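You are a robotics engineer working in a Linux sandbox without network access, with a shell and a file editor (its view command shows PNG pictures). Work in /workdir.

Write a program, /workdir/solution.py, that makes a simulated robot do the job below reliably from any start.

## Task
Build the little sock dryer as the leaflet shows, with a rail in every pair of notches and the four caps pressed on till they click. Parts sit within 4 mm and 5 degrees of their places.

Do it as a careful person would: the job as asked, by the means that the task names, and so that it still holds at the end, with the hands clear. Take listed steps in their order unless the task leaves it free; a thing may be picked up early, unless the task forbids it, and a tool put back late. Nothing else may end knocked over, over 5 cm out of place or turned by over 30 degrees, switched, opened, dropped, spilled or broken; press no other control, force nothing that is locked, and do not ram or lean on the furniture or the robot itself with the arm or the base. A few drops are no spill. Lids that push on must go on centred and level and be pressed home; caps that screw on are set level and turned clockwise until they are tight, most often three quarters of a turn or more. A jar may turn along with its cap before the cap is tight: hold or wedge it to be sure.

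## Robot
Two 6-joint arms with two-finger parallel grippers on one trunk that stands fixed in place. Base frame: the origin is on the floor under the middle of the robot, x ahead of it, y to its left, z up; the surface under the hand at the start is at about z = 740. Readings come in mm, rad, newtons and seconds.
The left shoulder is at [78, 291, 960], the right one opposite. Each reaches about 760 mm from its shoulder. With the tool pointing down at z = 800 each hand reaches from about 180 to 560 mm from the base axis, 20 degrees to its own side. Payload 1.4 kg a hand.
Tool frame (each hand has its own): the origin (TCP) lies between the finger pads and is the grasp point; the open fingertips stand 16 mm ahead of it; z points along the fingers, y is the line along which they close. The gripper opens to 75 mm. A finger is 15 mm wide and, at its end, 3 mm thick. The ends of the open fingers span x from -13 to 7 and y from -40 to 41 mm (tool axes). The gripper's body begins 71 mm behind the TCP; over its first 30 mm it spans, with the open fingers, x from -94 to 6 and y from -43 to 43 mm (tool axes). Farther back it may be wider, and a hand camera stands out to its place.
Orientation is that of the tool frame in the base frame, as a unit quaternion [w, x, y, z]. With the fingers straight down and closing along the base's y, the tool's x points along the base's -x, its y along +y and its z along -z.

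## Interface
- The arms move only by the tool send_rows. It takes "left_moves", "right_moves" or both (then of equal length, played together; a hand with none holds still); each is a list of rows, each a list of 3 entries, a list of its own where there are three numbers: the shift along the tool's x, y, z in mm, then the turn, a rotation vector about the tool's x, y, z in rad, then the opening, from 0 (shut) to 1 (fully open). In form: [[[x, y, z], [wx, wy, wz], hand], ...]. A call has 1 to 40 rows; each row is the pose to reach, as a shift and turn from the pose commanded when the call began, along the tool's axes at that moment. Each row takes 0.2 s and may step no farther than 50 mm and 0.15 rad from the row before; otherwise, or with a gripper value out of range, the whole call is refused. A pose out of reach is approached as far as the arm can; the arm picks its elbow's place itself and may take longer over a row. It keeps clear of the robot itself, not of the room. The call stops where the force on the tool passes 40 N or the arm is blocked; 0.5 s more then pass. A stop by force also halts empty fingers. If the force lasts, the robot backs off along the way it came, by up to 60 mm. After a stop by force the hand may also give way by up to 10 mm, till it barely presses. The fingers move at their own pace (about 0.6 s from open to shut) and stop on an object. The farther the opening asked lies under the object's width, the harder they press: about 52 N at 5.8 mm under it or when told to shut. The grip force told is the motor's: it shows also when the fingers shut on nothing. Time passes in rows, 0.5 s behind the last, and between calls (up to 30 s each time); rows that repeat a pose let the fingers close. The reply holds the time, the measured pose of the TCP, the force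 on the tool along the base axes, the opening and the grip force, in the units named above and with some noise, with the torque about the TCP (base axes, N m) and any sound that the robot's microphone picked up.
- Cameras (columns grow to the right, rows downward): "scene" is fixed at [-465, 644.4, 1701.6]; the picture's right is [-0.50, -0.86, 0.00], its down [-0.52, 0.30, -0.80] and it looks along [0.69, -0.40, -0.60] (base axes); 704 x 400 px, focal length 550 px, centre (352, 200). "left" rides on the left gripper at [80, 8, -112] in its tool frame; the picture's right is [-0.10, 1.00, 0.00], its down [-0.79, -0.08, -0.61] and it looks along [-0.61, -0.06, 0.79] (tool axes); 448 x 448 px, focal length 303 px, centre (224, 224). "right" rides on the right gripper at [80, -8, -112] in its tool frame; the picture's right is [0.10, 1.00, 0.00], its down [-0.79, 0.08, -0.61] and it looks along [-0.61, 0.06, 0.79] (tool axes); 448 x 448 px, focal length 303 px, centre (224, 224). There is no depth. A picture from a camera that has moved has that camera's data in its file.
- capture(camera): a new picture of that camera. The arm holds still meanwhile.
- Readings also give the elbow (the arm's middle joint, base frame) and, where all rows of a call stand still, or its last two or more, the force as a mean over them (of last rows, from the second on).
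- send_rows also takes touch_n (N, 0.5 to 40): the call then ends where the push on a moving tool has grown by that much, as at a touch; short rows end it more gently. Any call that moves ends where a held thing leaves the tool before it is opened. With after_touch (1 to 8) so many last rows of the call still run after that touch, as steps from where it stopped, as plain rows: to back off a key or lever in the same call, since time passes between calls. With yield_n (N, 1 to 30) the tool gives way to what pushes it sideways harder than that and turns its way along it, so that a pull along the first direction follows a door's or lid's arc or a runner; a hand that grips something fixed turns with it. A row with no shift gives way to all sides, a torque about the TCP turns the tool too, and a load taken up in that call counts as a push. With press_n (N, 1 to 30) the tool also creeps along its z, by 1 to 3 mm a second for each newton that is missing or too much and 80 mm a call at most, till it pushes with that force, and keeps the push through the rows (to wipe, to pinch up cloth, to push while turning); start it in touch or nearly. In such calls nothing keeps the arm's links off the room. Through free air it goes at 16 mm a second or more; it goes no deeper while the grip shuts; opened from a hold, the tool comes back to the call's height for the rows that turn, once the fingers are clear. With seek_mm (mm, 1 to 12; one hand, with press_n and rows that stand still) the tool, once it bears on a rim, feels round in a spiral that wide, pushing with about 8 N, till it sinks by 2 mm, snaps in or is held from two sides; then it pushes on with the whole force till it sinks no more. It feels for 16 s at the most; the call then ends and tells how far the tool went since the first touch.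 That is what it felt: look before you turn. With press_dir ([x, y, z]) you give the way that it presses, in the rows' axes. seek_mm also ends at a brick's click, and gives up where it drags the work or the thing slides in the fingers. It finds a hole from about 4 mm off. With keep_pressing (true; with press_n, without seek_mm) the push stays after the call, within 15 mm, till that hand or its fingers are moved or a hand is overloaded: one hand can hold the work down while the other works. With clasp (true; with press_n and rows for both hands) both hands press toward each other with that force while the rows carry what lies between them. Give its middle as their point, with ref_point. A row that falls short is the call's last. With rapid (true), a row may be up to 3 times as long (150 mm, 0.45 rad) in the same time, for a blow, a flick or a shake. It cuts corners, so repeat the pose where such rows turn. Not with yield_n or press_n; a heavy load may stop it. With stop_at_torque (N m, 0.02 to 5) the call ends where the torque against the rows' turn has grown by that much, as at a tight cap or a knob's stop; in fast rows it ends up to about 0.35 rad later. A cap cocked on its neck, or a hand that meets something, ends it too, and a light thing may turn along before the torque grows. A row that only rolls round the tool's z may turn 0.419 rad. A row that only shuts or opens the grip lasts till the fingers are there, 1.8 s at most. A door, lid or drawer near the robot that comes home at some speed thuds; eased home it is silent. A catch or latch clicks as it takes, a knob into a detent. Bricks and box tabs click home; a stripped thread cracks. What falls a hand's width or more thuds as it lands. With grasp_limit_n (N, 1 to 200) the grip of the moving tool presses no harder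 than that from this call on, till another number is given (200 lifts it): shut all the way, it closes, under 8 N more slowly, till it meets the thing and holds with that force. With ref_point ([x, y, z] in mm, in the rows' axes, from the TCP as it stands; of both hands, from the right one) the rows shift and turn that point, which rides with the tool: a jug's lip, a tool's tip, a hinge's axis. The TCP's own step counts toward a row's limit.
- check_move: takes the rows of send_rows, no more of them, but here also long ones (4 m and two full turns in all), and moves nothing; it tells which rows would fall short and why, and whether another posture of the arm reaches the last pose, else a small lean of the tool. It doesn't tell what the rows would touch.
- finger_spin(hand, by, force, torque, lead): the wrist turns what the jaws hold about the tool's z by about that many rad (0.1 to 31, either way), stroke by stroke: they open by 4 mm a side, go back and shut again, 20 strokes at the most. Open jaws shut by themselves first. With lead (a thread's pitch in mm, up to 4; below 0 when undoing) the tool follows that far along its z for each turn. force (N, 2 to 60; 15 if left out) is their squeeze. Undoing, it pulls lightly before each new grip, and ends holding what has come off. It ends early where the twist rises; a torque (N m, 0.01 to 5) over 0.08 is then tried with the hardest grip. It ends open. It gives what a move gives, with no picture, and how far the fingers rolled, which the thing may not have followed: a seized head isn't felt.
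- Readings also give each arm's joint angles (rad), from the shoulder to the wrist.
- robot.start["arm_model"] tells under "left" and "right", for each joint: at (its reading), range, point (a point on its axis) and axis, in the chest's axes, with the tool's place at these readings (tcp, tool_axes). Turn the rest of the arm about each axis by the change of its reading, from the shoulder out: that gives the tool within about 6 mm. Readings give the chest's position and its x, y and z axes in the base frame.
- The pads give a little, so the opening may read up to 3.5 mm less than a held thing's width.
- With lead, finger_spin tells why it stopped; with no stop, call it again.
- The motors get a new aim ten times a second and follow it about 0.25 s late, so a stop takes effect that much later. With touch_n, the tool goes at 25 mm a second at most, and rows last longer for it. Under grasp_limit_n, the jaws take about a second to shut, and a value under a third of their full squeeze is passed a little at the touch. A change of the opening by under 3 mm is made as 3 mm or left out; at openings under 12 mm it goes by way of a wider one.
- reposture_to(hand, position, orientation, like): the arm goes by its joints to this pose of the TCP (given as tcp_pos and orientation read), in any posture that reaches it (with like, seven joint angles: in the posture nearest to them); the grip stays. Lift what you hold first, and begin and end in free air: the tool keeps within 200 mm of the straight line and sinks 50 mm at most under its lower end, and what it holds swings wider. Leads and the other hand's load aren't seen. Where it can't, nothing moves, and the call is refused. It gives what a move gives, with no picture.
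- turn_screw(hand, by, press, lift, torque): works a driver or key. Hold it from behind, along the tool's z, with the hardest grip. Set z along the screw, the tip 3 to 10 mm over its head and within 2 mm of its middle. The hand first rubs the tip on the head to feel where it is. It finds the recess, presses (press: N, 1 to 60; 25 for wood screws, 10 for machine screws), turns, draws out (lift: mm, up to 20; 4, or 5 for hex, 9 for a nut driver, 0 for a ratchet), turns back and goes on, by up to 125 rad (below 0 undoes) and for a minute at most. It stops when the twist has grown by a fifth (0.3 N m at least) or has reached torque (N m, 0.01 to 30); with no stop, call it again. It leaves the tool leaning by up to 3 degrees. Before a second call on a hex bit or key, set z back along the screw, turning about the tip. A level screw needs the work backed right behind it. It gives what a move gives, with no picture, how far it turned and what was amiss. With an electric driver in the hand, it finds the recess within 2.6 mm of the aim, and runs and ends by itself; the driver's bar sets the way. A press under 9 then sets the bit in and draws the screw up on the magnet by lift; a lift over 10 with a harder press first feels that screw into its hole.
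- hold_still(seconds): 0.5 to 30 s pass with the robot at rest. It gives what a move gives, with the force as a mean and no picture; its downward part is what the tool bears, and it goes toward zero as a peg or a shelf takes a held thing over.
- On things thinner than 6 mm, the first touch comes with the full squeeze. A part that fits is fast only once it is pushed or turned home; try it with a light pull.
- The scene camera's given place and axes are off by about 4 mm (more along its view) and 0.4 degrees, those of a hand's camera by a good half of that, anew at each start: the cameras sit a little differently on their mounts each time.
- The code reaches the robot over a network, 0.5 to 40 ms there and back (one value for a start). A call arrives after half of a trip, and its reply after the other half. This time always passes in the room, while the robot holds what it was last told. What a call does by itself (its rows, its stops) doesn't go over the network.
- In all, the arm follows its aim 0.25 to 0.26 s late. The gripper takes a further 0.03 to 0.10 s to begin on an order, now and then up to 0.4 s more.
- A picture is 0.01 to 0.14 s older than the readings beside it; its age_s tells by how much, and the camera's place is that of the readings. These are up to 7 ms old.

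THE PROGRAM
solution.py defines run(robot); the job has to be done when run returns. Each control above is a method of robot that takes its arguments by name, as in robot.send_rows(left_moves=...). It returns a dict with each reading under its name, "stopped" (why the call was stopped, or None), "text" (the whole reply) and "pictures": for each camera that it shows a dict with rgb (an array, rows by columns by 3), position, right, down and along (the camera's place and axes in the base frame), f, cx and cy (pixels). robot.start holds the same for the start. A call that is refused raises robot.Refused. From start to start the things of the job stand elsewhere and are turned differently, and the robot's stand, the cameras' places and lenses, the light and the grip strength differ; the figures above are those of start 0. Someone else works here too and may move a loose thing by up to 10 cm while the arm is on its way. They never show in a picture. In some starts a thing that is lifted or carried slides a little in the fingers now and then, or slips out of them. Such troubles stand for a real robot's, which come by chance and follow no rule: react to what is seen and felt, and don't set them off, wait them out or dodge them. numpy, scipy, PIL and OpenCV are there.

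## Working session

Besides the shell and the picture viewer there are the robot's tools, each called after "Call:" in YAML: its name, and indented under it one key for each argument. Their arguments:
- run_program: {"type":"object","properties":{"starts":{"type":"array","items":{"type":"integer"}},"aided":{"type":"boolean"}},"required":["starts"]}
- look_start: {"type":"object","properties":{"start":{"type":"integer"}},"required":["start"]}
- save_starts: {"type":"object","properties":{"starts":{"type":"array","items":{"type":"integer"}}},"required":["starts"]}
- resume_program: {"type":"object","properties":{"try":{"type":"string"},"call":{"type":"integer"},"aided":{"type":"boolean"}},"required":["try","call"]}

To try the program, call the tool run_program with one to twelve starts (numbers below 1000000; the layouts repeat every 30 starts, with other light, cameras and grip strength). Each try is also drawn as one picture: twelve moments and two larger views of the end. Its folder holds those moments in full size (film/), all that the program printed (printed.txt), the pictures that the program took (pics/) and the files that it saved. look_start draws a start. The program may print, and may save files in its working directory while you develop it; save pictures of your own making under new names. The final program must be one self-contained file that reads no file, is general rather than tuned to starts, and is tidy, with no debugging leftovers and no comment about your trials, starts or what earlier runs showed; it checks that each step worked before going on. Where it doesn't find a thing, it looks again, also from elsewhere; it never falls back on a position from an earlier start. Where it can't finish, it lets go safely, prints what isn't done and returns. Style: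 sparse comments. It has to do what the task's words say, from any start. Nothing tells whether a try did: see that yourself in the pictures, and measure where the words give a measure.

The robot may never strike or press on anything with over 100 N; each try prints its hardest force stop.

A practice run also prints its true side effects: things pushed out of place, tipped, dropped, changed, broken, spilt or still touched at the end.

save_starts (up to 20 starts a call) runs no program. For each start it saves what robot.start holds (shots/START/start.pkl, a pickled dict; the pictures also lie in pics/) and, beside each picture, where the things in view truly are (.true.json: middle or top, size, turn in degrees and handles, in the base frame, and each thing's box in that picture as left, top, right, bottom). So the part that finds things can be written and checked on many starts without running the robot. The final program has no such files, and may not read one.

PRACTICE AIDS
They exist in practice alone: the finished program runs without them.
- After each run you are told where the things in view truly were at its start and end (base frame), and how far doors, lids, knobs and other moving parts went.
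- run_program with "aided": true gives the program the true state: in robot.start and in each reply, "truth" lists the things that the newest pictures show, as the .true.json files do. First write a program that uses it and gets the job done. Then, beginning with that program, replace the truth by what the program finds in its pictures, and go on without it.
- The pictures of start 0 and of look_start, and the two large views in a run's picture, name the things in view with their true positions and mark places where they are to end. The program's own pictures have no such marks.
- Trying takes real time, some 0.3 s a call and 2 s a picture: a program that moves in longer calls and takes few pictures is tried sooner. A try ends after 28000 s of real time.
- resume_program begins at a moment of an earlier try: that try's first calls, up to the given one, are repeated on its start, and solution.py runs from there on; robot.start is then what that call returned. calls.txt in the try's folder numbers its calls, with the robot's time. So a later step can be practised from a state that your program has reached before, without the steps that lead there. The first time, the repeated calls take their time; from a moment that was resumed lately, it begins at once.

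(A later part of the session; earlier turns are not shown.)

```bash
cd /workdir && cat src/i_work.py
```

```text
# ---------------------------------------------------------------- skills

ELBOW_ROOM = 18.0  # the robot refuses to bring its arms close to each other


def pad_spread(local, along, across, pitch, cant):
    """Doubt about a held part: it may slide and pitch between the pads, but hardly move across them."""
    about = adjoint(inv(local))
    return about @ spread_about((0, 0, 6), (along, across, along), (cant, pitch, cant)) @ about.T


def slip_spread(part):
    return pad_spread(part.local, 5, 0.3, 6, 0.5)


def flat_spread(part, shifts, turn, rise=0.05, tilt=0.01):
    """Doubt about a part that may have slid on the table."""
    about = adjoint(inv(part.pose) @ shift_by(part.middle))
    return about @ spread_about((0, 0, 0), (shifts, shifts, rise), (tilt, tilt, turn)) @ about.T


def misfit_slopes(part, seat):
    """Slopes of how far a part's key points lie from its holders' axes."""
    def point_slopes(thing, point):
        pose, slopes = thing.locate()
        return np.diag([1, 1, 0.6]) @ pose[:3, :3] @ np.c_[np.eye(3), np.cross(point, np.eye(3))] @ slopes
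    rise = (0, 0, seat.height(part))
    rows = [point_slopes(part, key) - point_slopes(holder, np.add(point, rise)) for key, (holder, point) in zip(seat.keys, seat.holders)]
    return np.vstack(rows) / np.sqrt(len(rows))


def first_reachable(hand, tools):
    postures = ik(hand, tools, 0.02)
    return postures[np.argmax(reachable(postures))]


def doubt(slopes, cov):
    return np.sqrt(np.trace(slopes @ cov @ slopes.T))


class Hands:
    """Moving about, looking, picking and placing."""

    def __init__(self, world):
        self.world, self.arms, self.estimate = world, world.arms, world.estimate

    def free_arms(self):
        return [arm for arm in self.arms.values() if arm.load is None]

    def space(self, arm, also=(), gap=None):
        load = arm.load
        balls = load and Cluster(6, np.c_[apply(load.local, load.shape.balls[:, :3]), load.shape.balls[:, 3]])
        blocks = self.world.blocks([load]) + padded(arm.partner.blocks + list(also), ELBOW_ROOM)
        return Space(arm.hand, blocks, arm.gap if gap is None else gap, balls)

    def make_way(self, arm, posture):
        """Parks the other arm if it stands near the way to a posture."""
        room = Space(arm.hand, arm.partner.blocks, 75.0, self.space(arm).load, 90.0)
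        if room.clearance(np.linspace(arm.posture, posture, 12)).min() < 80:
            try:
                self.park(arm.partner)
            except Trouble:
                self.park(arm)
                self.park(arm.partner)

    def travel(self, arm, posture, make_way=True, opening=None):
        if not reachable(posture):
            raise Trouble(f"the {arm.hand} arm cannot reach its goal")
        if opening is not None and self.space(arm).clearances(arm.posture, opening)[0, 0] > 12:
            arm.set_opening(opening)
        if make_way and not self.parked(arm.partner):
            self.make_way(arm, posture)
        space = self.space(arm)
        path = space.path(arm.posture, posture)
        if path is None:
            raise Trouble(f"no free way for the {arm.hand} arm")
        dbg("travel", arm.hand, len(path), "clear %.0f" % space.clearance(space.paced(path)).min())
        arm.follow(arm.motors([path[0], *space.paced(path)])[1:], hold=2)
        if opening is not None:
            arm.set_opening(opening)

    def parked(self, arm):
        return np.abs(arm.q - PARKED[arm.hand]).max() < 0.2

    def park(self, arm):
        if not self.parked(arm):
            self.travel(arm, PARKED[arm.hand], False)

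    def viewpoints(self, arm, target, near, far, also=(), count=5000):
        """Free postures in which the camera has a point well in view."""
        rise = np.arcsin(RNG.uniform(0.05, 1, count))
        aim = rot(2, RNG.uniform(-PI, PI, count)) @ rot(1, PI / 2 + rise) @ rot(2, RNG.uniform(-PI, PI, count))
        cameras = shift_by(target) @ aim @ shift(z=-RNG.uniform(near, far, count)) @ rot(0, -12 * DEG)
        q = ik(arm.hand, cameras @ inv(arm.mount), 0.12)
        q = q[reachable(q)]
        return q[self.space(arm, also=also, gap=75.0).clearance(q) > 28] if len(q) else q

    def worth(self, arm, posture, slopes, parts):
        """The doubt that would be left after a picture from a posture."""
        world, guess = self.world, copy.deepcopy(self.estimate)
        q = posture - arm.bias(arm.q)
        camera = arm.locate_camera(q)
        lens = Lens(camera[0], arm.f, arm.centre, world.screens(arm, q), world.bare_table())
        guess.fade(arm.leftover, 0, 0.003 ** 2 * np.eye(6))
        evidence = []
        for part, outline in zip(parts, lens.outlines([(p.pose, p.shape) for p in parts], world.scene(), 70)):
            if outline.length > 30:
                pose, part_slopes = relative(camera, part.locate())
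                evidence.append((part_slopes, *outline.information(pose, np.where(outline.silhouette & ~outline.pale, 0.5, 0.15))))
        if evidence:
            guess.absorb(*stacked(evidence)[:2])
        return doubt(slopes, guess.cov)

    def seek(self, view, part, spread):
        """Seeks, within a spread, a part that a picture did not show where it should be."""
        part.loosen(spread)
        self.world.observe(view.arm, view, [p for p in self.world.parts if p is not part])

    def watch(self, arm, part, seat, also=(), stay=True):
        """Brings an arm to where it sees best how a part lies to its seat."""
        slopes, parts = misfit_slopes(part, seat), [part] + [holder for holder, _ in seat.holders]
        target = seat.points(seat.height(part)).mean(0)
        size = 130 + 1.1 * np.ptp(seat.keys[:, 0])
        postures = list(self.viewpoints(arm, target, size, size + 170, also)[:16])
        if len(postures) < 4:
            postures += list(self.viewpoints(arm, target, size, size + 350, also, 25000)[:16])
        if stay and self.space(arm, also=also).clearance(arm.posture)[0] > 20:
            postures.append(arm.posture)
        costs = [self.worth(arm, q, slopes, parts) + Space.stride(arm.posture, q) / 12000 for q in postures]
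        for k in np.argsort(costs)[:3]:
            with suppress(Trouble):
                if np.abs(postures[k] - arm.posture).max() > 0.01:
                    self.travel(arm, postures[k], False, 75.0)
                dbg("watch expects %.2f of" % costs[k], len(costs))
                return

    def doubt(self, part, seat):
        return doubt(misfit_slopes(part, seat), self.estimate.cov)

    def measure(self, arm, part, seat, also, wanted=0.5):
        """Looks until it is known well enough how a held part lies to its seat."""
        base, seat_found, part_found, sought = self.world.base, False, False, False
        for look in range(6):
            if look:
                self.watch(arm.partner, part, seat, also, look == 1)
            view = self.world.observe(arm.partner if look else arm)
            part_found = part.found or (part_found and not part.missed)
            if part.missed and not sought and (look or part.kind != "upright"):
                sought = True
                self.seek(view, part, slip_spread(part))
            seat_found |= any(p.found and p.seen > 100 for p, _ in seat.holders)
            dbg("doubt %.2f" % self.doubt(part, seat), "misfit", seat.misfit(part))
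            if base.missed and base.seen > 300 and not seat_found:
                raise Moved(base)
            if look and seat_found and part_found and self.doubt(part, seat) < wanted * (1 + 0.6 * look):
                return
        if self.doubt(part, seat) > 2.5:
            raise Trouble(f"the {part.kind} cannot be seen over its place")

    def examine(self, part, seat, placer):
        """Finds how a part that nobody holds lies in or near its seat; False if it is not seen there."""
        arms, base, misses, found = [placer.partner, placer], self.world.base, 0, False
        rise = 0.5 if part.kind == "upright" else 4  # an upright that has entered its socket drops to the floor
        part.put(base, inv(base.pose) @ seat.pose(), spread_about((0, 0, 0), (2.5, 2.5, rise), (1.5, 1.8, 1)))
        for look in range(6):
            arm = arms[look % 2]
            if look > 1:
                self.watch(arm, part, seat, stay=False)
            self.world.observe(arm)
            misses, found = misses + part.missed, found or part.found
            dbg("examine %.2f" % self.doubt(part, seat), seat.misfit(part), seat.offsets(part)[:, 2])
            if misses == 3 + found:
                break
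            if look and found and self.doubt(part, seat) < 0.8 + 0.15 * look:
                return True
        return False

    # -- taking

    def take(self, move):
        arm, part = self.arms[move.hand], move.part

        def tool(back=0.0):
            return part.pose @ move.from_twin @ move.grip @ move.nudge @ shift(z=-back)

        self.travel(arm, first_reachable(arm.hand, tool(move.standoff + np.array([12, 6, 0]))), opening=move.opening)
        self.world.observe(arm)
        if part.missed:
            part.sure, holder = False, part if part is self.world.base else part.parent
            if holder is not None and holder.missed:
                raise Moved(holder)
            raise Trouble(f"the {part.kind} is not where it was")
        within = np.clip((move.opening - move.width) / 4.5, 1.0, 2.3)
        weights, self.world.at_hand = np.diag([1, 1, 0.7, 30, 30, 30]), part
        arm.glide(tool(move.standoff - 6))
        arm.settle(tool(move.standoff - 6), weights, within, 4)
        arm.glide(tool(), 5.0)
        arm.settle(tool(), weights, within, 3)
        dbg("take at", pose_error(arm.pose, tool()) * [1, 1, 1, 57, 57, 57])
        slip = untwist(inv(arm.pose) @ tool() @ inv(move.nudge)) * (1, 0, 1, 0, 1, 0)
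        arm.set_opening(0.0)
        dbg("gap", arm.gap, move.width)
        if not -4.5 < arm.gap - move.width < 1:
            part.sure = False
            arm.set_opening(move.opening)
            arm.glide(arm.pose @ shift(z=-move.standoff))
            raise Trouble(f"the {part.kind} was not gripped")
        local = twist(slip) @ inv(move.to_twin @ move.grip)
        part.put(arm, local, pad_spread(local, 1.3, 0.5, 1.3, 0.6))
        arm.load, arm.load_width = part, arm.gap

    def lift(self, arm, height):
        arm.glide(shift(z=height) @ arm.pose, 6.0)

    # -- leaving

    def holding(self, move, height):
        """The tool pose that holds the part at a height over its seat."""
        return move.seat.pose(height) @ inv(move.part.local)

    def push(self, move, height, force, pace=4.0):
        """Aims the part at a height over its seat and bears down on it; False if the arm gave up."""
        arm, seat = self.arms[move.hand], move.seat
        give = arm.give(seat.points(height).mean(0), -force * seat.pose()[:3, 2])
        try:
            arm.glide(self.holding(move, height), pace, give)
        except Trouble:
            return False
        dbg("push to %.1f F %.0f" % (height, force), seat.misfit(move.part), "f", arm.force)
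        return True

    def lower(self, move, height, stride):
        """Guides the part down to a height over its seat, pushing a little where it sticks."""
        part, seat, force = move.part, move.seat, 0.0
        limit = min(seat.force, 8)
        for _ in range(30):
            now = seat.height(part)
            if seat.top(part) < height + 1.5 or part.clicked:
                return True
            if not self.push(move, max(now - (stride if force == 0 else 5), height - 1), force):
                break
            if now - seat.height(part) > 1.5:
                force = max(force - 1, 0) * (now - seat.height(part) < 6)
            elif force >= limit:
                break
            else:
                force = min(1.5 * force + 2, limit)
        return False

    def swept(self, move):
        """The room that the arm takes up while it seats a part and draws back."""
        heights = np.linspace(0, move.seat.gates[0] + 12, 3)
        tools = [self.holding(move, h) for h in heights] + [self.holding(move, 0) @ shift(z=-move.standoff - 20)]
        return [b for q in ik(move.hand, np.array(tools)) if reachable(q) for b in arm_blocks(move.hand, q, move.opening)]

    def bring(self, move):
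        arm, part, seat = self.arms[move.hand], move.part, move.seat
        self.travel(arm, ik(arm.hand, self.holding(move, seat.above)))
        if seat.height(part) > seat.gates[0] + 22:
            arm.glide(self.holding(move, seat.gates[0] + 16))
        part.loosen(pad_spread(part.local, 0.7, 0.1, 0.7, 0.1))

    def pass_gate(self, move, gate, attempts):
        """Lines the part up over a gate and takes it through; if that fails, it ends a little above the gate.
        A part that has begun to slide on is not drawn back, for it might take its posts along."""
        arm, part, seat = self.arms[move.hand], move.part, move.seat
        depth = 20 if part.kind == "upright" else 7.5
        for attempt in range(attempts):
            if not gate + 3 < seat.height(part) < gate + 24:
                arm.glide(self.holding(move, gate + 9), 6.0)
            self.measure(arm, part, seat, self.swept(move))
            hover = shift(*RNG.normal(size=2) * 0.4 * max(attempt - 1, 0)) @ self.holding(move, gate + 5)
            arm.glide(hover, 4.0)
            left = arm.settle(hover, lever_weights(hover, apply(part.pose, seat.keys), 0.3, 35), 0.8, 8)
            dbg("settle %.2f" % left, seat.misfit(part))
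            if left < 4:
                self.lower(move, gate - depth, 12)
            if part.clicked or (seat.top(part) < gate - depth + 2 and norm(seat.offsets(part)[:, :2]).max() < 10):
                return
            dbg("STUCK", gate)
            arm.glide(shift(z=gate + 13 - seat.height(part)) @ arm.pose)
            self.jostled(move, 1.5 + attempt)
        raise Trouble(f"the {part.kind} does not go in")

    def insert(self, move):
        """Brings a part as far home as it goes, and lets go of it; one that jams on its posts then slides down by itself."""
        part, seat = move.part, move.seat
        if seat.top(part) > seat.gates[0] - 3:
            self.pass_gate(move, seat.gates[0], 4)
        with suppress(Trouble):
            for gate in seat.gates[1:]:
                if seat.top(part) > gate - 3:
                    self.pass_gate(move, gate, 2)
            if part.kind == "rail":
                self.centre(move)
            if part.kind == "cap":
                self.press(move)
            else:
                self.lower(move, -0.5, 16)
        self.jostled(move)
        self.release(move)

    def centre(self, move):
        """Evens out a rail's overhang just above the floor of its notches."""
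        arm, part, seat = self.arms[move.hand], move.part, move.seat
        if self.doubt(part, seat) > 1.1:
            self.measure(arm, part, seat, self.swept(move))
        hover = self.holding(move, 3.5)
        left = arm.settle(hover, lever_weights(hover, apply(part.pose, seat.keys), 0.25, 10), 0.7, 3)
        dbg("centre %.2f" % left, seat.misfit(part))

    def press(self, move):
        """Presses ever harder till the cap clicks. The soft wrist gives so much that the robot may call the arm blocked."""
        stops = 0
        for force in (8, 11, 14, 17, 20, 24, 28):
            if not move.part.clicked and stops < 3:
                stops += not self.push(move, min(move.seat.height(move.part), 2) - 1, force)
        move.part.presses += 1

    def put_down(self, move):
        arm, part = self.arms[move.hand], move.part
        self.travel(arm, ik(arm.hand, self.holding(move, move.seat.above)))
        view = self.world.observe(arm)
        if part.missed and part.kind != "upright":
            self.seek(view, part, slip_spread(part))
        arm.glide(self.holding(move, 9))
        arm.settle(self.holding(move, 6), np.diag([0.4, 0.4, 1, 30, 30, 30]), 2.0, 3)
        for _ in range(3):
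            if move.seat.height(part) > 0.5:
                arm.glide(self.holding(move, -2), 3.0)
        dbg("put down", move.seat.height(part))
        self.release(move)
        part.sure = False

    def jostled(self, move, slip=1.0):
        base = self.world.base
        base.loosen(flat_spread(base, 1.0, 0.4))
        move.part.loosen(pad_spread(move.part.local, slip, 0.15, slip, 0.3))
        for holder, _ in move.seat.holders:
            if holder.kind == "upright":
                holder.loosen(spread_about((0, 0, 15), 0.1, 0.3))

    def release(self, move):
        arm, part = self.arms[move.hand], move.part
        arm.load = None
        arm.follow([arm.q], np.zeros(6))
        arm.set_opening(move.opening)
        part.attach(self.world.base if move.seat.holders else None)
        part.loosen(spread_about(part.shape.middle, 1.0, 0.8))
        arm.glide(arm.pose @ shift(z=-move.standoff - 8), 6.0)

    def slide(self, move):
        arm, base = self.arms[move.hand], move.part
        self.take(move)
        try:
            way = ik(arm.hand, shift(z=1) @ between(base.pose, move.seat.final, 40) @ inv(base.local))
            if reachable(way).all():
                arm.follow(arm.motors(way)[1:])
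        finally:
            dbg("slid", untwist(inv(move.seat.final) @ base.pose) * [1, 1, 1, 57, 57, 57])
            flat = shift(*base.pose[:2, 3], TABLE) @ rot(2, heading(base.pose))
            self.release(move)
            base.put(None, flat, 0)
            base.loosen(flat_spread(base, 5, 2.5))
```

```bash
cd /workdir && cat src/e_arm.py
```

```text
# ---------------------------------------------------------------- the arms: errors and motion

class Trouble(Exception):
    """A step did not go as planned; the caller may look again and retry."""


class Stopped(Trouble):
    """The robot ended a move early."""


class Moved(Trouble):
    """The base, the board or the tray is not where it was."""

    def __init__(self, holder):
        super().__init__(f"the {holder.kind} was moved")
        self.holder = holder


class Estimate:
    """One Gaussian over the arms' errors and the parts' poses."""

    def __init__(self):
        self.mean, self.cov = np.zeros(0), np.zeros((0, 0))

    def add(self, mean, sigma):
        slot = slice(len(self.mean), len(self.mean) + len(mean))
        self.mean = np.r_[self.mean, mean]
        self.cov = np.pad(self.cov, (0, len(mean)))
        self.cov[slot, slot] = np.diag(np.square(sigma))
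        return slot

    def drop_last(self, count):
        self.mean, self.cov = self.mean[:-count], self.cov[:-count, :-count]

    def fade(self, slot, keep, noise):
        self.mean[slot] *= keep
        self.cov[slot] *= keep
        self.cov[:, slot] *= keep
        self.cov[slot, slot] += noise

    def gain(self, slopes, info):
        """Kalman gain, to be applied to an information vector."""
        across = self.cov @ slopes.T
        return across @ np.linalg.inv(np.eye(len(info)) + info @ slopes @ across)

    def absorb(self, slopes, info, pull=None):
        gain = self.gain(slopes, info)
        if pull is not None:
            self.mean += gain @ pull
        self.cov -= gain @ info @ slopes @ self.cov
        self.cov = (self.cov + self.cov.T) / 2


STIFFNESS = np.array([80, 80, 80, 10, 10, 10]) * 1e3  # N mm / rad
FRICTION_LAG = np.array([6, 19, 16, 15, 14, 11]) * 1e-3
STEP_NOISE = np.array([1.3, 3, 3, 2.8, 2.2, 2.5]) * 1e-3
MASSES = ((1, (0, 0, 132), 1.4), (2, (125, 0, 50), 1.0), (3, (35, 0, -50), 0.46), (4, (0, 0, -25), 0.4), (5, (0, 0, -80), 0.7))
JOINT_TWISTS = 6 * np.arange(6) + 9 + np.array(AXES)
SUBSETS = (np.arange(1, 64)[:, None] >> np.arange(6)) % 2 == 1


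def gravity_torque(f):
    torque = np.zeros(6)
    for k, centre, mass in MASSES:
        moments = np.cross(apply(f[k], centre) - f[:k + 1, :3, 3], [0, 0, -9.81e-3 * mass])
        torque[:k + 1] += (moments * f[np.arange(k + 1), :3, AXES[:k + 1]]).sum(1)
    return torque


def pose_error(have, want):
    """Shift and turn, in world axes, that take one pose to another."""
    return np.r_[want[:3, 3] - have[:3, 3], have[:3, :3] @ untwist(inv(have) @ want)[3:]]


def damped_solve(slopes, error):
    scale = np.array([1, 1, 1, 150, 150, 150.0])
    a = slopes * scale[:, None]
    return np.linalg.solve(a.T @ a + 25 * np.eye(6), a.T @ (error * scale))


def lever_weights(tool, points, vertical, turn):
    """Maps a pose error at the TCP to the errors (mm) that matter: those of some points, and the turn."""
    rows = [np.diag([1, 1, vertical]) @ np.c_[np.eye(3), np.cross(p - tool[:3, 3], np.eye(3))] for p in points]
    return np.vstack([np.vstack(rows) / np.sqrt(len(rows)), np.c_[np.zeros((3, 3)), turn * np.eye(3)]])


class Arm:
    """Drives one arm by its joints and tells where its tool truly is."""

    def __init__(self, robot, hand, estimate, listen):
        self.robot, self.hand, self.estimate, self.listen = robot, hand, estimate, listen
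        links = np.tile([0.9] * 3 + [0.003] * 3, 7)
        links[:3] = 3
        links[JOINT_TWISTS] = 0.01, 0.012, 0.015, 0.02, 0.025, 0.06
        # link faults, backlash, sag under gravity, what is left over in this posture, the camera's mount
        mean = np.r_[np.zeros(42), np.array([-2.4, -1, -0.3, -0.8, -1.1, -0.6, 0, 0.7, 1, 6, 0, 0]) * 1e-3, np.zeros(12)]
        sigma = np.r_[links, np.array([0.8] * 6 + [0, 0.4, 0.8, 2, 2, 0] + [1.8] * 6) * 1e-3, [2.2] * 3, [0.004] * 3]
        self.slot = estimate.add(mean, sigma)
        self.leftover, self.mount_fault = (slice(self.slot.start + k, self.slot.start + k + 6) for k in (54, 60))
        self.slack, self.lag = np.zeros(6), np.tile(FRICTION_LAG, (2, 1))
        self.opening, self.load, self.load_width = 75.0, None, 0.0
        self.partner, self.synced = None, False
        self.q = self.command = self.joints(robot.start)
        self.note(robot.start)
        view = View(robot.start["pictures"][hand])
        self.mount, self.f, self.centre = inv(fk(hand, self.q)) @ view.pose, view.f, view.centre

    def joints(self, reply):
        """Motor angles, sharpened with the finer reading of the tool's pose."""
        r, s = reply[self.hand + "_joint angles"], SIDE[self.hand]
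        q = np.array([-s * r[0], r[1], r[3] - PI / 2, r[4] - PI / 2, s * (r[5] - PI / 2), s * r[6]])
        tool = shift_by(reply[self.hand + "_tcp_pos"])
        tool[:3, :3] = Rotation.from_quat(np.roll(reply[self.hand + "_orientation"], -1)).as_matrix()
        scale = np.array([0.01] * 3 + [1] * 3)
        a = jacobian(self.hand, q) * scale[:, None]
        return q + np.linalg.solve(a.T @ a + np.eye(6), a.T @ (pose_error(fk(self.hand, q), tool) * scale))

    def note(self, reply):
        q = self.joints(reply)
        step, lead = q - self.q, self.command - q
        slack = np.clip(self.slack + np.where(np.abs(step) > 8e-4, step, 0) / 0.0025, -1, 1)
        slack = np.where((np.abs(lead) > 0.5 * FRICTION_LAG) & (np.abs(step) > 0.01), np.sign(lead), slack)
        keep = np.exp(-max(norm(step) - 0.002, 0) / 0.35)
        noise = 0.0018 ** 2 * (1 - keep ** 2) + (np.array([5, 2, 2, 2, 2, 2]) * 1e-4 * (slack - self.slack)) ** 2
        self.estimate.fade(self.leftover, keep, np.diag(noise + 1e-8))
        self.q, self.slack, self.readings = q, slack, list(reply[self.hand + "_joint angles"])
        self.gap, self.force = reply[self.hand + "_finger_gap"], np.array(reply[self.hand + "_contact_force"])

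    def locate(self, q=None):
        """True pose of the tool, and its slopes against the estimate."""
        q = self.q if q is None else q
        x = self.estimate.mean[self.slot]
        features = np.array([self.slack, gravity_torque(frames(self.hand, q)), np.ones(6)])
        faults = x[:42].copy()
        faults[JOINT_TWISTS] += (x[42:60].reshape(3, 6) * features).sum(0)
        faults = twist(faults.reshape(7, 6))
        chain = [shift(*ROOT[self.hand]) @ faults[0]]
        for j in range(6):
            chain.append(chain[-1] @ LINKS[j] @ rot(AXES[j], q[j]) @ faults[j + 1])
        tool = chain[-1] @ FLANGE
        links = np.hstack([adjoint(m) for m in inv(tool) @ np.array(chain)])
        slopes = np.zeros((6, len(self.estimate.mean)))
        slopes[:, self.slot] = np.hstack([links] + [links[:, JOINT_TWISTS] * f for f in features] + [np.zeros((6, 6))])
        return tool, slopes

    @property
    def pose(self):
        return self.locate()[0]

    def locate_camera(self, q=None):
        tool, slopes = self.locate(q)
        mount = self.mount @ twist(self.estimate.mean[self.mount_fault])
        slopes = adjoint(inv(mount)) @ slopes
        slopes[:, self.mount_fault] = np.eye(6)
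        return tool @ mount, slopes

    @contextmanager
    def as_at(self, view):
        """Lets the estimate think that the arm still stands as it did for an earlier view."""
        def switch(state):
            self.q, self.slack, self.gap = state
            self.estimate.fade(self.leftover, 0, 0.002 ** 2 * np.eye(6))
        now = self.q, self.slack, self.gap
        switch(view.state)
        yield
        switch(now)

    def bias(self, q):
        """What a faultless arm would have to add to the motor angles q to stand as this one does."""
        return damped_solve(jacobian(self.hand, q), pose_error(fk(self.hand, q), self.locate(q)[0]))

    @property
    def posture(self):
        return self.q + self.bias(self.q)

    @property
    def blocks(self):
        return arm_blocks(self.hand, self.posture, self.gap)

    def motors(self, postures):
        postures = np.array(postures)
        ends = [self.bias(q - self.bias(q)) for q in postures[[0, -1]]]
        return postures - np.linspace(ends[0], ends[1], len(postures))

    @property
    def dropped(self):
        return self.load is not None and self.gap < 0.5 * self.load_width

    def check_loads(self):
        for arm in (self, self.partner):
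            if arm.dropped:
                raise Trouble(f"the {arm.load.kind} slipped out of the fingers")

    def lose_command(self):
        self.command, self.synced = self.q, False

    def call(self, control, **arguments):
        try:
            reply = getattr(self.robot, control)(**arguments)
        except self.robot.Refused as refusal:
            self.lose_command()
            raise Trouble(f"the {self.hand} arm was refused a move ({refusal})")
        self.note(reply)
        self.partner.gap = reply[self.partner.hand + "_finger_gap"]
        if reply["stopped"]:  # a stop resets the aim of both arms
            self.partner.note(reply)
            self.partner.lose_command()
        self.listen(reply)
        dbg_reply(reply)
        return reply

    def sync(self):
        """Makes the pose that the robot commands known again."""
        tool, self.command = fk(self.hand, self.q), self.q
        orientation = np.roll(Rotation.from_matrix(tool[:3, :3]).as_quat(), 1)
        self.call("reposture_to", hand=self.hand, position=tool[:3, 3].tolist(), orientation=orientation.tolist(), like=self.readings)
        self.synced = True

    def send(self, commands):
        """Plays motor commands as rows."""
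        self.check_loads()
        if not self.synced:
            self.sync()
        rows = [self.command]
        for command in np.clip(commands, LOWEST, HIGHEST):
            step = untwist(inv(fk(self.hand, rows[-1])) @ fk(self.hand, command))
            rows += list(np.linspace(rows[-1], command, int(max(norm(step[:3]) / 46, norm(step[3:]) / 0.14)) + 2)[1:])
        for k in range(1, len(rows), 40):
            chunk = np.array(rows[k:k + 40])
            moves = [[m[:3].tolist(), m[3:].tolist(), self.opening / 75]
                     for m in untwist(inv(fk(self.hand, self.command)) @ fk(self.hand, chunk))]
            self.command = chunk[-1]
            reply = self.call("send_rows", **{self.hand + "_moves": moves})
            stopped = reply["stopped"] or next((key for key in reply if key.startswith(self.hand + " hand out of reach")), None)
            if stopped:
                self.lose_command()
            self.check_loads()
            if stopped:
                raise Stopped(f"the {self.hand} arm was stopped ({stopped})")

    def lead(self, way):
        return (self.lag[0] - self.lag[1]) / 2 + way * (self.lag[0] + self.lag[1]) / 2

    def follow(self, goals, push=None, hold=1):
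        """Takes the motors through the goals, leading each by its friction; push adds to the last command."""
        commands, last, way, run = [], self.q, np.zeros(6), np.zeros(6)
        for goal in goals:
            step = np.where(np.abs(goal - last) > 0.0015, goal - last, 0)
            run = np.where(step * way < 0, 0, run) + np.abs(step)
            way, last = np.where(step == 0, way, np.sign(step)), last + step
            commands.append(last + self.lead(way))
        if push is not None:
            commands += list(np.linspace(commands[-1], commands[-1] + push, int(np.abs(push).max() / 0.1) + 2)[1:])
        self.send(commands + commands[-1:] * hold)
        if push is None and np.abs(self.command - self.q).max() > 0.08:
            dbg("NOTE far from command", (self.command - self.q) * 1000)
            self.lose_command()
        elif push is None:
            for side, sign in enumerate((1, -1)):
                seen = np.clip(sign * (self.command - self.q), 0.2 * FRICTION_LAG, 2 * FRICTION_LAG)
                self.lag[side] += 0.6 * (seen - self.lag[side]) * (way == sign)

    def glide(self, tool, pace=8.0, push=None):
        """Moves the tool along a straight line."""
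        start = self.pose
        step = untwist(inv(start) @ tool)
        count = int(max(norm(step[:3]) / pace, norm(step[3:]) / 0.05)) + 1
        line = ik(self.hand, between(start, tool, count))
        if not reachable(line).all():
            raise Trouble(f"the {self.hand} arm cannot reach along its way")
        motors = self.motors(line)
        self.follow((motors + np.linspace(self.q - motors[0], 0, count + 1))[1:], push)

    def give(self, point, force):
        """How far beyond the motors the command has to lie for a force at a point."""
        return force @ jacobian(self.hand, self.posture, point)[:3] / STIFFNESS

    def nudge(self, tool, weights):
        """One small correction by those joints that promise the least error in spite of their stick and slip."""
        a, b = weights @ jacobian(self.hand, self.posture), weights @ pose_error(self.pose, tool)
        some = a * SUBSETS[:, None, :]
        steps = np.linalg.solve(np.swapaxes(some, 1, 2) @ some + 100 * np.eye(6), (b @ some)[..., None])[..., 0]
        scatter = np.where(SUBSETS, STEP_NOISE + np.maximum(0.003 - np.abs(steps), 0), 0)
        cost = norm(steps @ a.T - b) ** 2 + scatter ** 2 @ norm(a.T) ** 2
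        self.follow([self.q + steps[cost.argmin()]])

    def settle(self, tool, weights, within, tries=6):
        """Corrects until the weighted error is small; returns what is left."""
        for attempt in range(tries + 1):
            error = norm(weights @ pose_error(self.pose, tool))
            if error < within * (1 + 0.08 * attempt) or attempt == tries:
                return error
            self.nudge(tool, weights)

    def set_opening(self, opening):
        if abs(opening - self.opening) > 1:
            self.opening = opening
            self.send([self.command] * 2)
```

```bash
cd /workdir && cat src/g_plan.py
```

```text
# ---------------------------------------------------------------- grips, seats and plans

def degrees(first, last, step):
    return np.arange(first, last + step / 2, step) * DEG


def pinch(point, closing, pitches, depths):
    """Tool poses that close along the y of the frame closing and have a point so deep between the pads."""
    return np.array([shift(*point) @ closing @ rot(1, pitch) @ DOWN @ rot(2, flip) @ shift(2.5, 0, -depth)
                     for pitch in pitches for depth in depths for flip in (0, PI)])


class Grips:
    """The ways to hold one kind of part, and the turns (twins) that leave the part as it is."""

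    def __init__(self, kind, twins, families):
        rows = [(tool, width, width + room, cost + extra)
                for tools, width, rooms, cost in families for tool in tools for room, extra in zip(rooms, (0, 3))]
        tools, width, opening, cost = map(np.array, zip(*rows))
        space, first = Space("left", SHAPES[kind].blocks), len(ROBOT_BLOCKS)
        keep = np.flatnonzero(space.finger_distance(tools, width + 1, first) > -0.3)
        for back in (0, 8, 20, 40):
            poses = tools[keep] @ shift(z=-back)
            body = np.min([space.distance(c, poses, first) for c in space.clusters[2:5]], 0)
            keep = keep[(space.finger_distance(poses, opening[keep], first) > 0.7) & (body > 12)]
        standoff, left = np.zeros(len(tools)), keep
        for back in range(24, 73, 8):
            standoff[left] = back
            left = left[space.finger_distance(tools[left] @ shift(z=-back), width[left], first) < 13]
        keep = np.setdiff1d(keep, left)
        self.tools, self.width, self.opening, self.cost, self.standoff = (a[keep] for a in (tools, width, opening, cost, standoff))
        self.twins, self.space = twins, space

    def fitting(self, nudge):
        """The grips whose open fingers still go round the part when they are off by a nudge."""
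        apart = [self.space.finger_distance(self.tools @ nudge @ shift(z=-back), self.opening, len(ROBOT_BLOCKS)) for back in (0, 8, 20)]
        return np.min(apart, 0) > 0.7


def arm_grips(kind):
    level, across, along = np.eye(4), rot(0, PI / 2), rot(2, PI / 2)
    spots = {"wide": (57, 78, 98), "narrow": (54, 64)}[kind]
    teeth = {"wide": ((77.5, 26.2), (104.2, 9.6)), "narrow": ((69.2, 9.6),)}[kind]
    families = [(pinch((x, 0, z), level, degrees(-90, 90, 6), (8,)), 12, (18, 9), x / 40 + z / 10) for x in spots for z in (10, 17)]
    families += [(pinch((x, 0, 13), across, degrees(0, 350, 10), (5, 10)), 26, (16, 8), 1 + x / 40) for x in spots]
    families += [(pinch((x, 0, z), along, degrees(-104, 104, 6.5), (8, 12)), width, (4.6,), 9 + z / 10)
                 for x, width in teeth for z in (19, 22, 25)]
    # from behind a lying arm, a finger just clears the floor of the notch
    families += [(pinch((x, 0, NOTCH_FLOOR + (11 + 5.9 * np.sin(lean)) / np.cos(lean)), along, (PI / 2 + lean, -PI / 2 - lean), (7, 9, 11)),
                  width, (4.6,), 9 + 12 * lean) for x, width in teeth for lean in degrees(14, 38, 4)]
    return Grips(kind, rot(2, np.array([0, PI])), families)


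def all_grips():
    level, rolls = np.eye(4), degrees(0, 345, 15)
    upright = [(pinch((0, 0, z), level, degrees(0, 170, 10), (depth,)), 16 if z < 115 else 13 if z < 215 else 10, (24,), cost + depth / 6)
               for z, cost in ((90, 1), (135, 0), (165, 0), (198, 0), (232, 1), (242, 2)) for depth in (2, 11)]
    rail = [(pinch((x, 0, 0), level, degrees(-48, 48, 12), (depth,))[::2], 8, (16,), x / 25 + depth / 6)
            for x in (0, 40, 80) for depth in (6, 12)]
    cap = [(pinch((0, 0, z), level, degrees(0, 180, 10), (depth,)), 2 * CAP_RADIUS, (16, 7), cost)
           for z, depth, cost in ((11, 7, 0), (11, 10, 0.5), (13, 10, 1.5), (8, 10, 1.5), (10, 12.5, 2.5), (15, 12.5, 8), (4, 12.5, 8))]
    cap.append((pinch((0, 0, CAP_HEIGHT / 2), rot(0, PI / 2), (0,), (9, 12)), CAP_HEIGHT, (14, 7), 8))
    base = [(pinch((x, 0, 9.1), level, degrees(-45, 45, 15), (10,)), 12, (20,), abs(x) / 20) for x in (-60, 0, 60)]
    base += [(pinch((x, y, 33), rot(2, turn), degrees(-45, 45, 15), (10,)), 25.7, (16,), 6)
             for x in (-FOOT_X, FOOT_X) for y in (-SOCKET_Y, SOCKET_Y) for turn in degrees(0, 160, 20)]
    return {"upright": Grips("upright", rot(2, rolls), upright), "cap": Grips("cap", rot(2, rolls), cap),
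            "rail": Grips("rail", np.concatenate([rot(0, rolls), rot(0, rolls) @ rot(2, PI)]), rail),
            "base": Grips("base", level[None], base), "wide": arm_grips("wide"), "narrow": arm_grips("narrow")}


GRIPS = all_grips()
LYING = rot(1, PI / 2)
RESTS = {"base": [np.eye(4)], "rail": [shift(z=6.3)], "upright": [shift(-125, 0, 8) @ rot(1, PI / 2 + 0.004)],
         "cap": [np.eye(4), shift(-9.5, 0, CAP_RADIUS) @ LYING, shift(z=CAP_HEIGHT) @ rot(1, PI)]}
RESTS["wide"] = RESTS["narrow"] = [np.eye(4), shift(0, 13, 11.4) @ rot(0, PI / 2), shift(z=ARM_HEIGHT) @ rot(0, PI)]
# how a part may be let go, and how it then comes to rest
RELEASES = {kind: [(rest, rest) for rest in rests] for kind, rests in RESTS.items()}
RELEASES["cap"] += [(shift(z=height) @ rot(1, pitch * DEG) @ shift(z=-9.5), RESTS["cap"][int(pitch > 45)])
                    for pitch, height in ((15, 11.3), (65, 11.6), (115, 11.6))]


class Seat:
    """Where a part belongs: its key points meet points of the parts in one or two other seats, coming down their z.
    Gates are the heights over the seat at which it has to be lined up to get on."""

    def __init__(self, kind, supports, keys, gates, force, above=None):
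        self.kind, self.supports, self.keys = kind, supports, np.array(keys, float)
        self.gates, self.force, self.above = gates, force, above or gates[0] + 26
        self.part, self.leeway = None, 2.4 if kind == "rail" else 4.0

    @property
    def holders(self):
        return [(seat.part, point) for seat, point in self.supports]

    def points(self, height):
        return np.array([apply(holder.pose, np.add(point, (0, 0, height))) for holder, point in self.holders])

    def pose(self, height=0.0):
        points, pose = self.points(height), self.holders[0][0].pose.copy()
        if len(points) == 2:
            x = unit(points[1] - points[0])
            y = unit(np.cross(pose[:3, 2] + self.holders[1][0].pose[:3, 2], x))
            pose[:3, :3] = np.c_[x, y, np.cross(x, y)]
        pose[:3, 3] = points.mean(0) - pose[:3, :3] @ self.keys.mean(0)
        return pose

    def offsets(self, part):
        return apply(inv(self.pose()) @ part.pose, self.keys) - self.keys

    def height(self, part):
        return self.offsets(part)[:, 2].mean()

    def top(self, part):
        return self.offsets(part)[:, 2].max()

    def entered(self, part):
        """Whether a part is past the first gate."""
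        upright = self.kind == "rail" or part.pose[2, 2] > 0.97
        return upright and (norm(self.offsets(part)[:, :2]) < 5.5).all() and -7 < self.top(part) < self.gates[0] - 3

    def holds(self, part):
        if self.kind == "cap":
            return part.clicked or (part.presses >= 5 and self.entered(part) and self.top(part) < 0.8)
        return self.entered(part) and self.top(part) < 5 and abs(self.offsets(part)[:, 0].mean()) < self.leeway


class Spot:
    """A place on the table or the board where a part can be put down."""
    above, force, holders = 35.0, 0.0, ()

    def __init__(self, kind, pose, rest):
        self.kind, self.final, self.rest = kind, pose, rest

    def pose(self, height=0.0):
        return shift(z=height) @ self.final

    def height(self, part):
        return part.middle[2] - apply(self.final, part.shape.middle)[2]


def rate(space, kind, pose, carried, force=0.0, some=None, nudge=np.eye(4)):
    """Cost of each twin and grip to take or leave a part at a pose and hold it at the poses carried; inf where it fails."""
    grips = GRIPS[kind]
    shape = len(grips.twins), len(grips.tools)
    t, g = np.nonzero(np.ones(shape, bool) if some is None else np.broadcast_to(some, shape))
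    tools, cost = grips.twins[t] @ grips.tools[g] @ nudge, np.zeros(len(t))
    stages = [(pose, back, grips.opening) for back in (0, 1, 0.4)] + [(at, 0, grips.width) for at in carried[::-1]]
    for solid in (False, True):
        for k, (at, back, gap) in enumerate(stages):
            if not len(t):
                break
            q = ik(space.hand, at @ tools @ shift(z=-back * grips.standoff[g]), 0.06)
            good = reachable(q)
            if solid:
                fingers, rest, _ = space.clearances(q, gap[g]).T
                good = (fingers > 0.5) & (rest > 5)
                limit = np.minimum(q - LOWEST, HIGHEST - q).min(1)
                cost = cost + (0.5 * np.maximum(4 - fingers, 0) + 0.25 * np.maximum(18 - rest, 0) + 6 * np.maximum(0.25 - limit, 0)
                               + 3 * np.maximum(-0.65 - q[:, 2], 0) + 0.4 * q[:, 4] ** 2) * 3 / len(stages)
                if k == 0:
                    cost += force / 25 * (jacobian(space.hand, q)[:, 2] ** 2 / STIFFNESS).sum(1)
            t, g, tools, cost = t[good], g[good], tools[good], cost[good]
    out = np.full(shape, np.inf)
    out[t, g] = cost
    return out


def lift_of(part):
    return 52.0 if part.kind == "upright" and part.pose[2, 2] > 0.9 else 30.0


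class Move:
    """One pick and place by one hand."""

    def __init__(self, hand, part, seat, taking, leaving):
        grips = GRIPS[part.kind]
        costs = taking.min(0) + leaving.min(0) + grips.cost + part.shunned
        self.hand, self.part, self.seat, self.index = hand, part, seat, costs.argmin()
        self.cost = costs[self.index]
        self.from_twin, self.to_twin = (grips.twins[c[:, self.index].argmin()] for c in (taking, leaving))
        self.grip, self.width = grips.tools[self.index], grips.width[self.index]
        self.opening, self.standoff = grips.opening[self.index], grips.standoff[self.index]
        self.origin, self.nudge = part.pose, np.eye(4)

    def shun(self):
        """Makes this grip and those like it less welcome."""
        tools = GRIPS[self.part.kind].tools
        apart = norm(untwist(inv(self.grip) @ tools) * (1, 1, 1, 50, 50, 50))
        self.part.shunned = self.part.shunned + 1 + 4 * np.exp(-(apart / 20) ** 2)


def cheapest(moves):
    return min((m for m in moves if m and m.cost < np.inf), key=lambda m: m.cost, default=None)


class Planner:
    def __init__(self, world):
        self.world = world

    def spaces(self, part):
        blocks = self.world.blocks([part])
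        return {hand: Space(hand, blocks + arm_blocks(other, PARKED[other], 75.0), horizon=18.0) for hand, other in OTHER.items()}

    @staticmethod
    def takings(part, spaces, nudge=np.eye(4)):
        some, lifted = GRIPS[part.kind].fitting(nudge), shift(z=lift_of(part)) @ part.pose
        costs = {hand: rate(spaces[hand], part.kind, part.pose, [lifted], 0, some, nudge) for hand in HANDS}
        return {hand: cost for hand, cost in costs.items() if np.isfinite(cost).any()}

    @staticmethod
    def leaving(space, seat, taking=None):
        some = None if taking is None else np.isfinite(taking).any(0)
        heights = np.linspace(0, seat.above, int(seat.above / 45) + 2)[1:]
        return rate(space, seat.kind, seat.pose(), [seat.pose(h) for h in heights], seat.force, some)

    def direct(self, parts, seat):
        moves = []
        for part in parts:
            spaces = self.spaces(part)
            for hand, taking in self.takings(part, spaces).items():
                moves.append(Move(hand, part, seat, taking, self.leaving(spaces[hand], seat, taking)))
        return cheapest(moves)

    def regrip(self, part, seat):
        """The move that takes hold of a part that has entered its seat but is not home."""
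        moves = []
        for hand, space in self.spaces(part).items():
            costs = rate(space, part.kind, part.pose, [shift(z=12) @ part.pose, seat.pose()], 2 * seat.force)
            moves.append(Move(hand, part, seat, costs, costs))
        return cheapest(moves)

    def spots(self, part, count, releases, room=14.0):
        """Free places, at random, for a part."""
        world, shape = self.world, part.shape
        places = shift(*RNG.uniform((200, -450), (620, 500), (count, 2)).T, TABLE) @ rot(2, RNG.uniform(-PI, PI, count))
        pairs = places[:, None] @ RNG.choice(releases, count)
        pairs = pairs[world.on_table(apply(pairs[:, 0], shape.balls[:, :3]), 18).all(1)]
        on_board = apply(inv(world.board.pose) @ pairs[:, 0], shape.balls[:, :3])
        raised = (np.abs(on_board[..., :2] - (0, 95)) < (145, 110)).all((1, 2))
        pairs = shift(z=BOARD_TOP * raised)[:, None] @ pairs
        others = world.blocks([part, world.board], table=False) + moved(world.board.pose, world.board.shape.blocks[1:])
        plate = moved(world.board.pose, world.board.shape.blocks[:1])
        apart = [Space("left", blocks, horizon=room + 1).distance(Cluster(6, shape.balls), pairs[:, 0]) > room for blocks in (others, plate)]
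        return [Spot(part.kind, *pair) for pair in pairs[apart[0] & (apart[1] | raised)]]

    def relay(self, part, seat, tries, surcharge, nudge=np.eye(4)):
        """The first of two moves that bring a part to its seat by way of the table."""
        spaces, moves = self.spaces(part), []
        takings = self.takings(part, spaces, nudge)
        if not takings:
            return None
        leavings = {hand: self.leaving(spaces[hand], seat) for hand in HANDS}
        for spot in self.spots(part, 30 * tries, RELEASES[part.kind])[:tries]:
            first = cheapest(Move(hand, part, spot, t, self.leaving(spaces[hand], spot, t)) for hand, t in takings.items())
            if first:
                resting = Spot(part.kind, spot.rest, spot.rest)
                then = cheapest(Move(hand, part, seat, self.leaving(spaces[hand], resting, t), t) for hand, t in leavings.items())
                first.cost += surcharge + (then.cost if then else 200 + 20 * (1 - spot.rest[2, 2]))
                first.nudge = nudge
                moves.append(first)
        return cheapest(moves)

    def way_out(self, move):
        """A move that puts down the part of a move that failed, with the grip as it is."""
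        part, grips = move.part, GRIPS[move.part.kind]
        space, only = self.spaces(part)[move.hand], np.arange(len(grips.tools)) == move.index
        held, standing = np.where(only, 0, np.inf)[None], [(np.eye(4), np.eye(4))] * (part.kind == "upright")
        for releases, room in ((RELEASES[part.kind], 14), (RELEASES[part.kind] + standing, 7)):
            spots = self.spots(part, 6000, releases, room)[:200] + [Spot(part.kind, move.origin, move.origin)] * (part.kind == "rail")
            if out := cheapest(Move(move.hand, part, spot, held, self.leaving(space, spot, held)) for spot in spots):
                out.seat.final = out.seat.final @ out.to_twin @ inv(move.to_twin)
                out.to_twin = move.to_twin
                return out
        return None

    def plan(self, parts, seat, relays):
        """The next move toward filling a seat, for which so many parts have been put down on the way already."""
        if seat.entered(parts[0]):
            return self.regrip(parts[0], seat)
        best, surcharge = self.direct(parts, seat), 9 + 12 * relays
        parts = sorted(parts, key=lambda p: p.shunned.sum())
        for tries, some, enough in ((80, parts[:2], 7), (120, parts[:2], 25), (200, parts, 200)):
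            if best is None or best.cost > surcharge + enough:
                best = cheapest([best] + [self.relay(part, seat, tries, surcharge) for part in some])
        for scale in np.linspace(0.3, 1, 80):  # where no proper grip has room, a skewed one pulls the part into line
            if best is None:
                skew = twist(scale * RNG.uniform(-1, 1, 6) * (7, 5, 0, 28 * DEG, 0, 28 * DEG))
                best = cheapest(self.relay(part, seat, 80, surcharge, shift(z=10 - 2 * scale) @ skew @ shift(z=-10)) for part in parts)
        return best

    def building_site(self):
        """The move that slides the base to where both hands work best, or None if it stands well enough."""
        world, base = self.world, self.world.base
        builder, helper = (min(HANDS, key=lambda hand: norm(ROOT[hand] - p.middle)) for p in (world.board, world.tray))

        balls, strays = Cluster(6, base.shape.balls), [p for p in world.of_kind("wide", "narrow", "cap") if p.known and p.parent is None]
        crowd = Space("left", [b for p in strays for b in moved(p.pose, p.shape.blocks)], horizon=45.0)

        def awkwardness(pose):
            feet = apply(pose, [(-FOOT_X, 0, 0), (FOOT_X, 0, 0)])[:, :2] - ROOT[builder][:2]
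            askew = np.abs(unit(feet) @ pose[:2, 0])
            return norm(np.r_[(np.maximum(norm(feet) + 130 * askew ** 2 - 450, 0) + np.maximum(380 - norm(feet), 0)) / 60,
                              max(norm(pose[:2, 3] - ROOT[helper][:2]) - 440, 0) / 40,
                              (45 - crowd.distance(balls, pose[None], len(ROBOT_BLOCKS))) / 18]) ** 2

        spaces, now = self.spaces(base), awkwardness(base.pose)
        around = Space("left", world.blocks([base], table=False), horizon=12.0)
        least, moves = around.distance(balls, base.pose[None])[0] - 0.5, []
        for spot in sorted(self.spots(base, 20000, RELEASES["base"]), key=lambda s: awkwardness(s.final)):
            if len(moves) >= 20 or awkwardness(spot.final) > 0.87 * now - 1:
                break
            way = between(base.pose, spot.final, 12)
            if abs(untwist(inv(way[0]) @ way[-1])[5]) < 100 * DEG and around.distance(balls, way).min() > least:
                for hand, space in spaces.items():
                    taking = rate(space, "base", base.pose, way[3::3])
                    move = Move(hand, base, spot, taking, rate(space, "base", spot.final, [], 0, np.isfinite(taking)))
                    move.cost = 0.1 * move.cost + awkwardness(spot.final)
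                    moves += [move] * int(move.cost < np.inf)
        return cheapest(moves)


def leaflet(base):
    """The seats, step by step."""
    def arms(kind):
        keys = [(-SOCKET_Y, 0, 0), (SOCKET_Y, 0, 0)]
        gates = [z - SHOULDER[kind] for z in (UPRIGHT_LENGTH, SHOULDER["narrow"]) if z > SHOULDER[kind]]
        return [Seat(kind, [(s, (0, 0, SHOULDER[kind])) for s in pair], keys, gates, 3) for pair in (sockets[:2], sockets[2:])]

    def rails(pair):
        tops = UPRIGHT_LENGTH - SHOULDER[pair[0].kind]
        return [Seat("rail", [(s, (x, 0, NOTCH_FLOOR + 4)) for s in pair], [(-FOOT_X, 0, 0), (FOOT_X, 0, 0)],
                     [ARM_HEIGHT - NOTCH_FLOOR], 3, tops + 20 if x == 0 else None) for x in NOTCHES[pair[0].kind]]

    footing = Seat("base", [], [(0, 0, 0)], [0], 0)
    footing.part = base
    sockets = [Seat("upright", [(footing, (x, y, SOCKET_FLOOR))], [(0, 0, 0)], [SOCKET_TOP - SOCKET_FLOOR], 8)
               for x in (-FOOT_X, FOOT_X) for y in (-SOCKET_Y, SOCKET_Y)]
    wide, narrow = arms("wide"), arms("narrow")
    caps = [Seat("cap", [(s, (0, 0, UPRIGHT_LENGTH - CAP_DEPTH))], [(0, 0, 0)], [CAP_DEPTH], 28) for s in sockets]
    return [sockets, wide, rails(wide), narrow, caps, rails(narrow)]
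```

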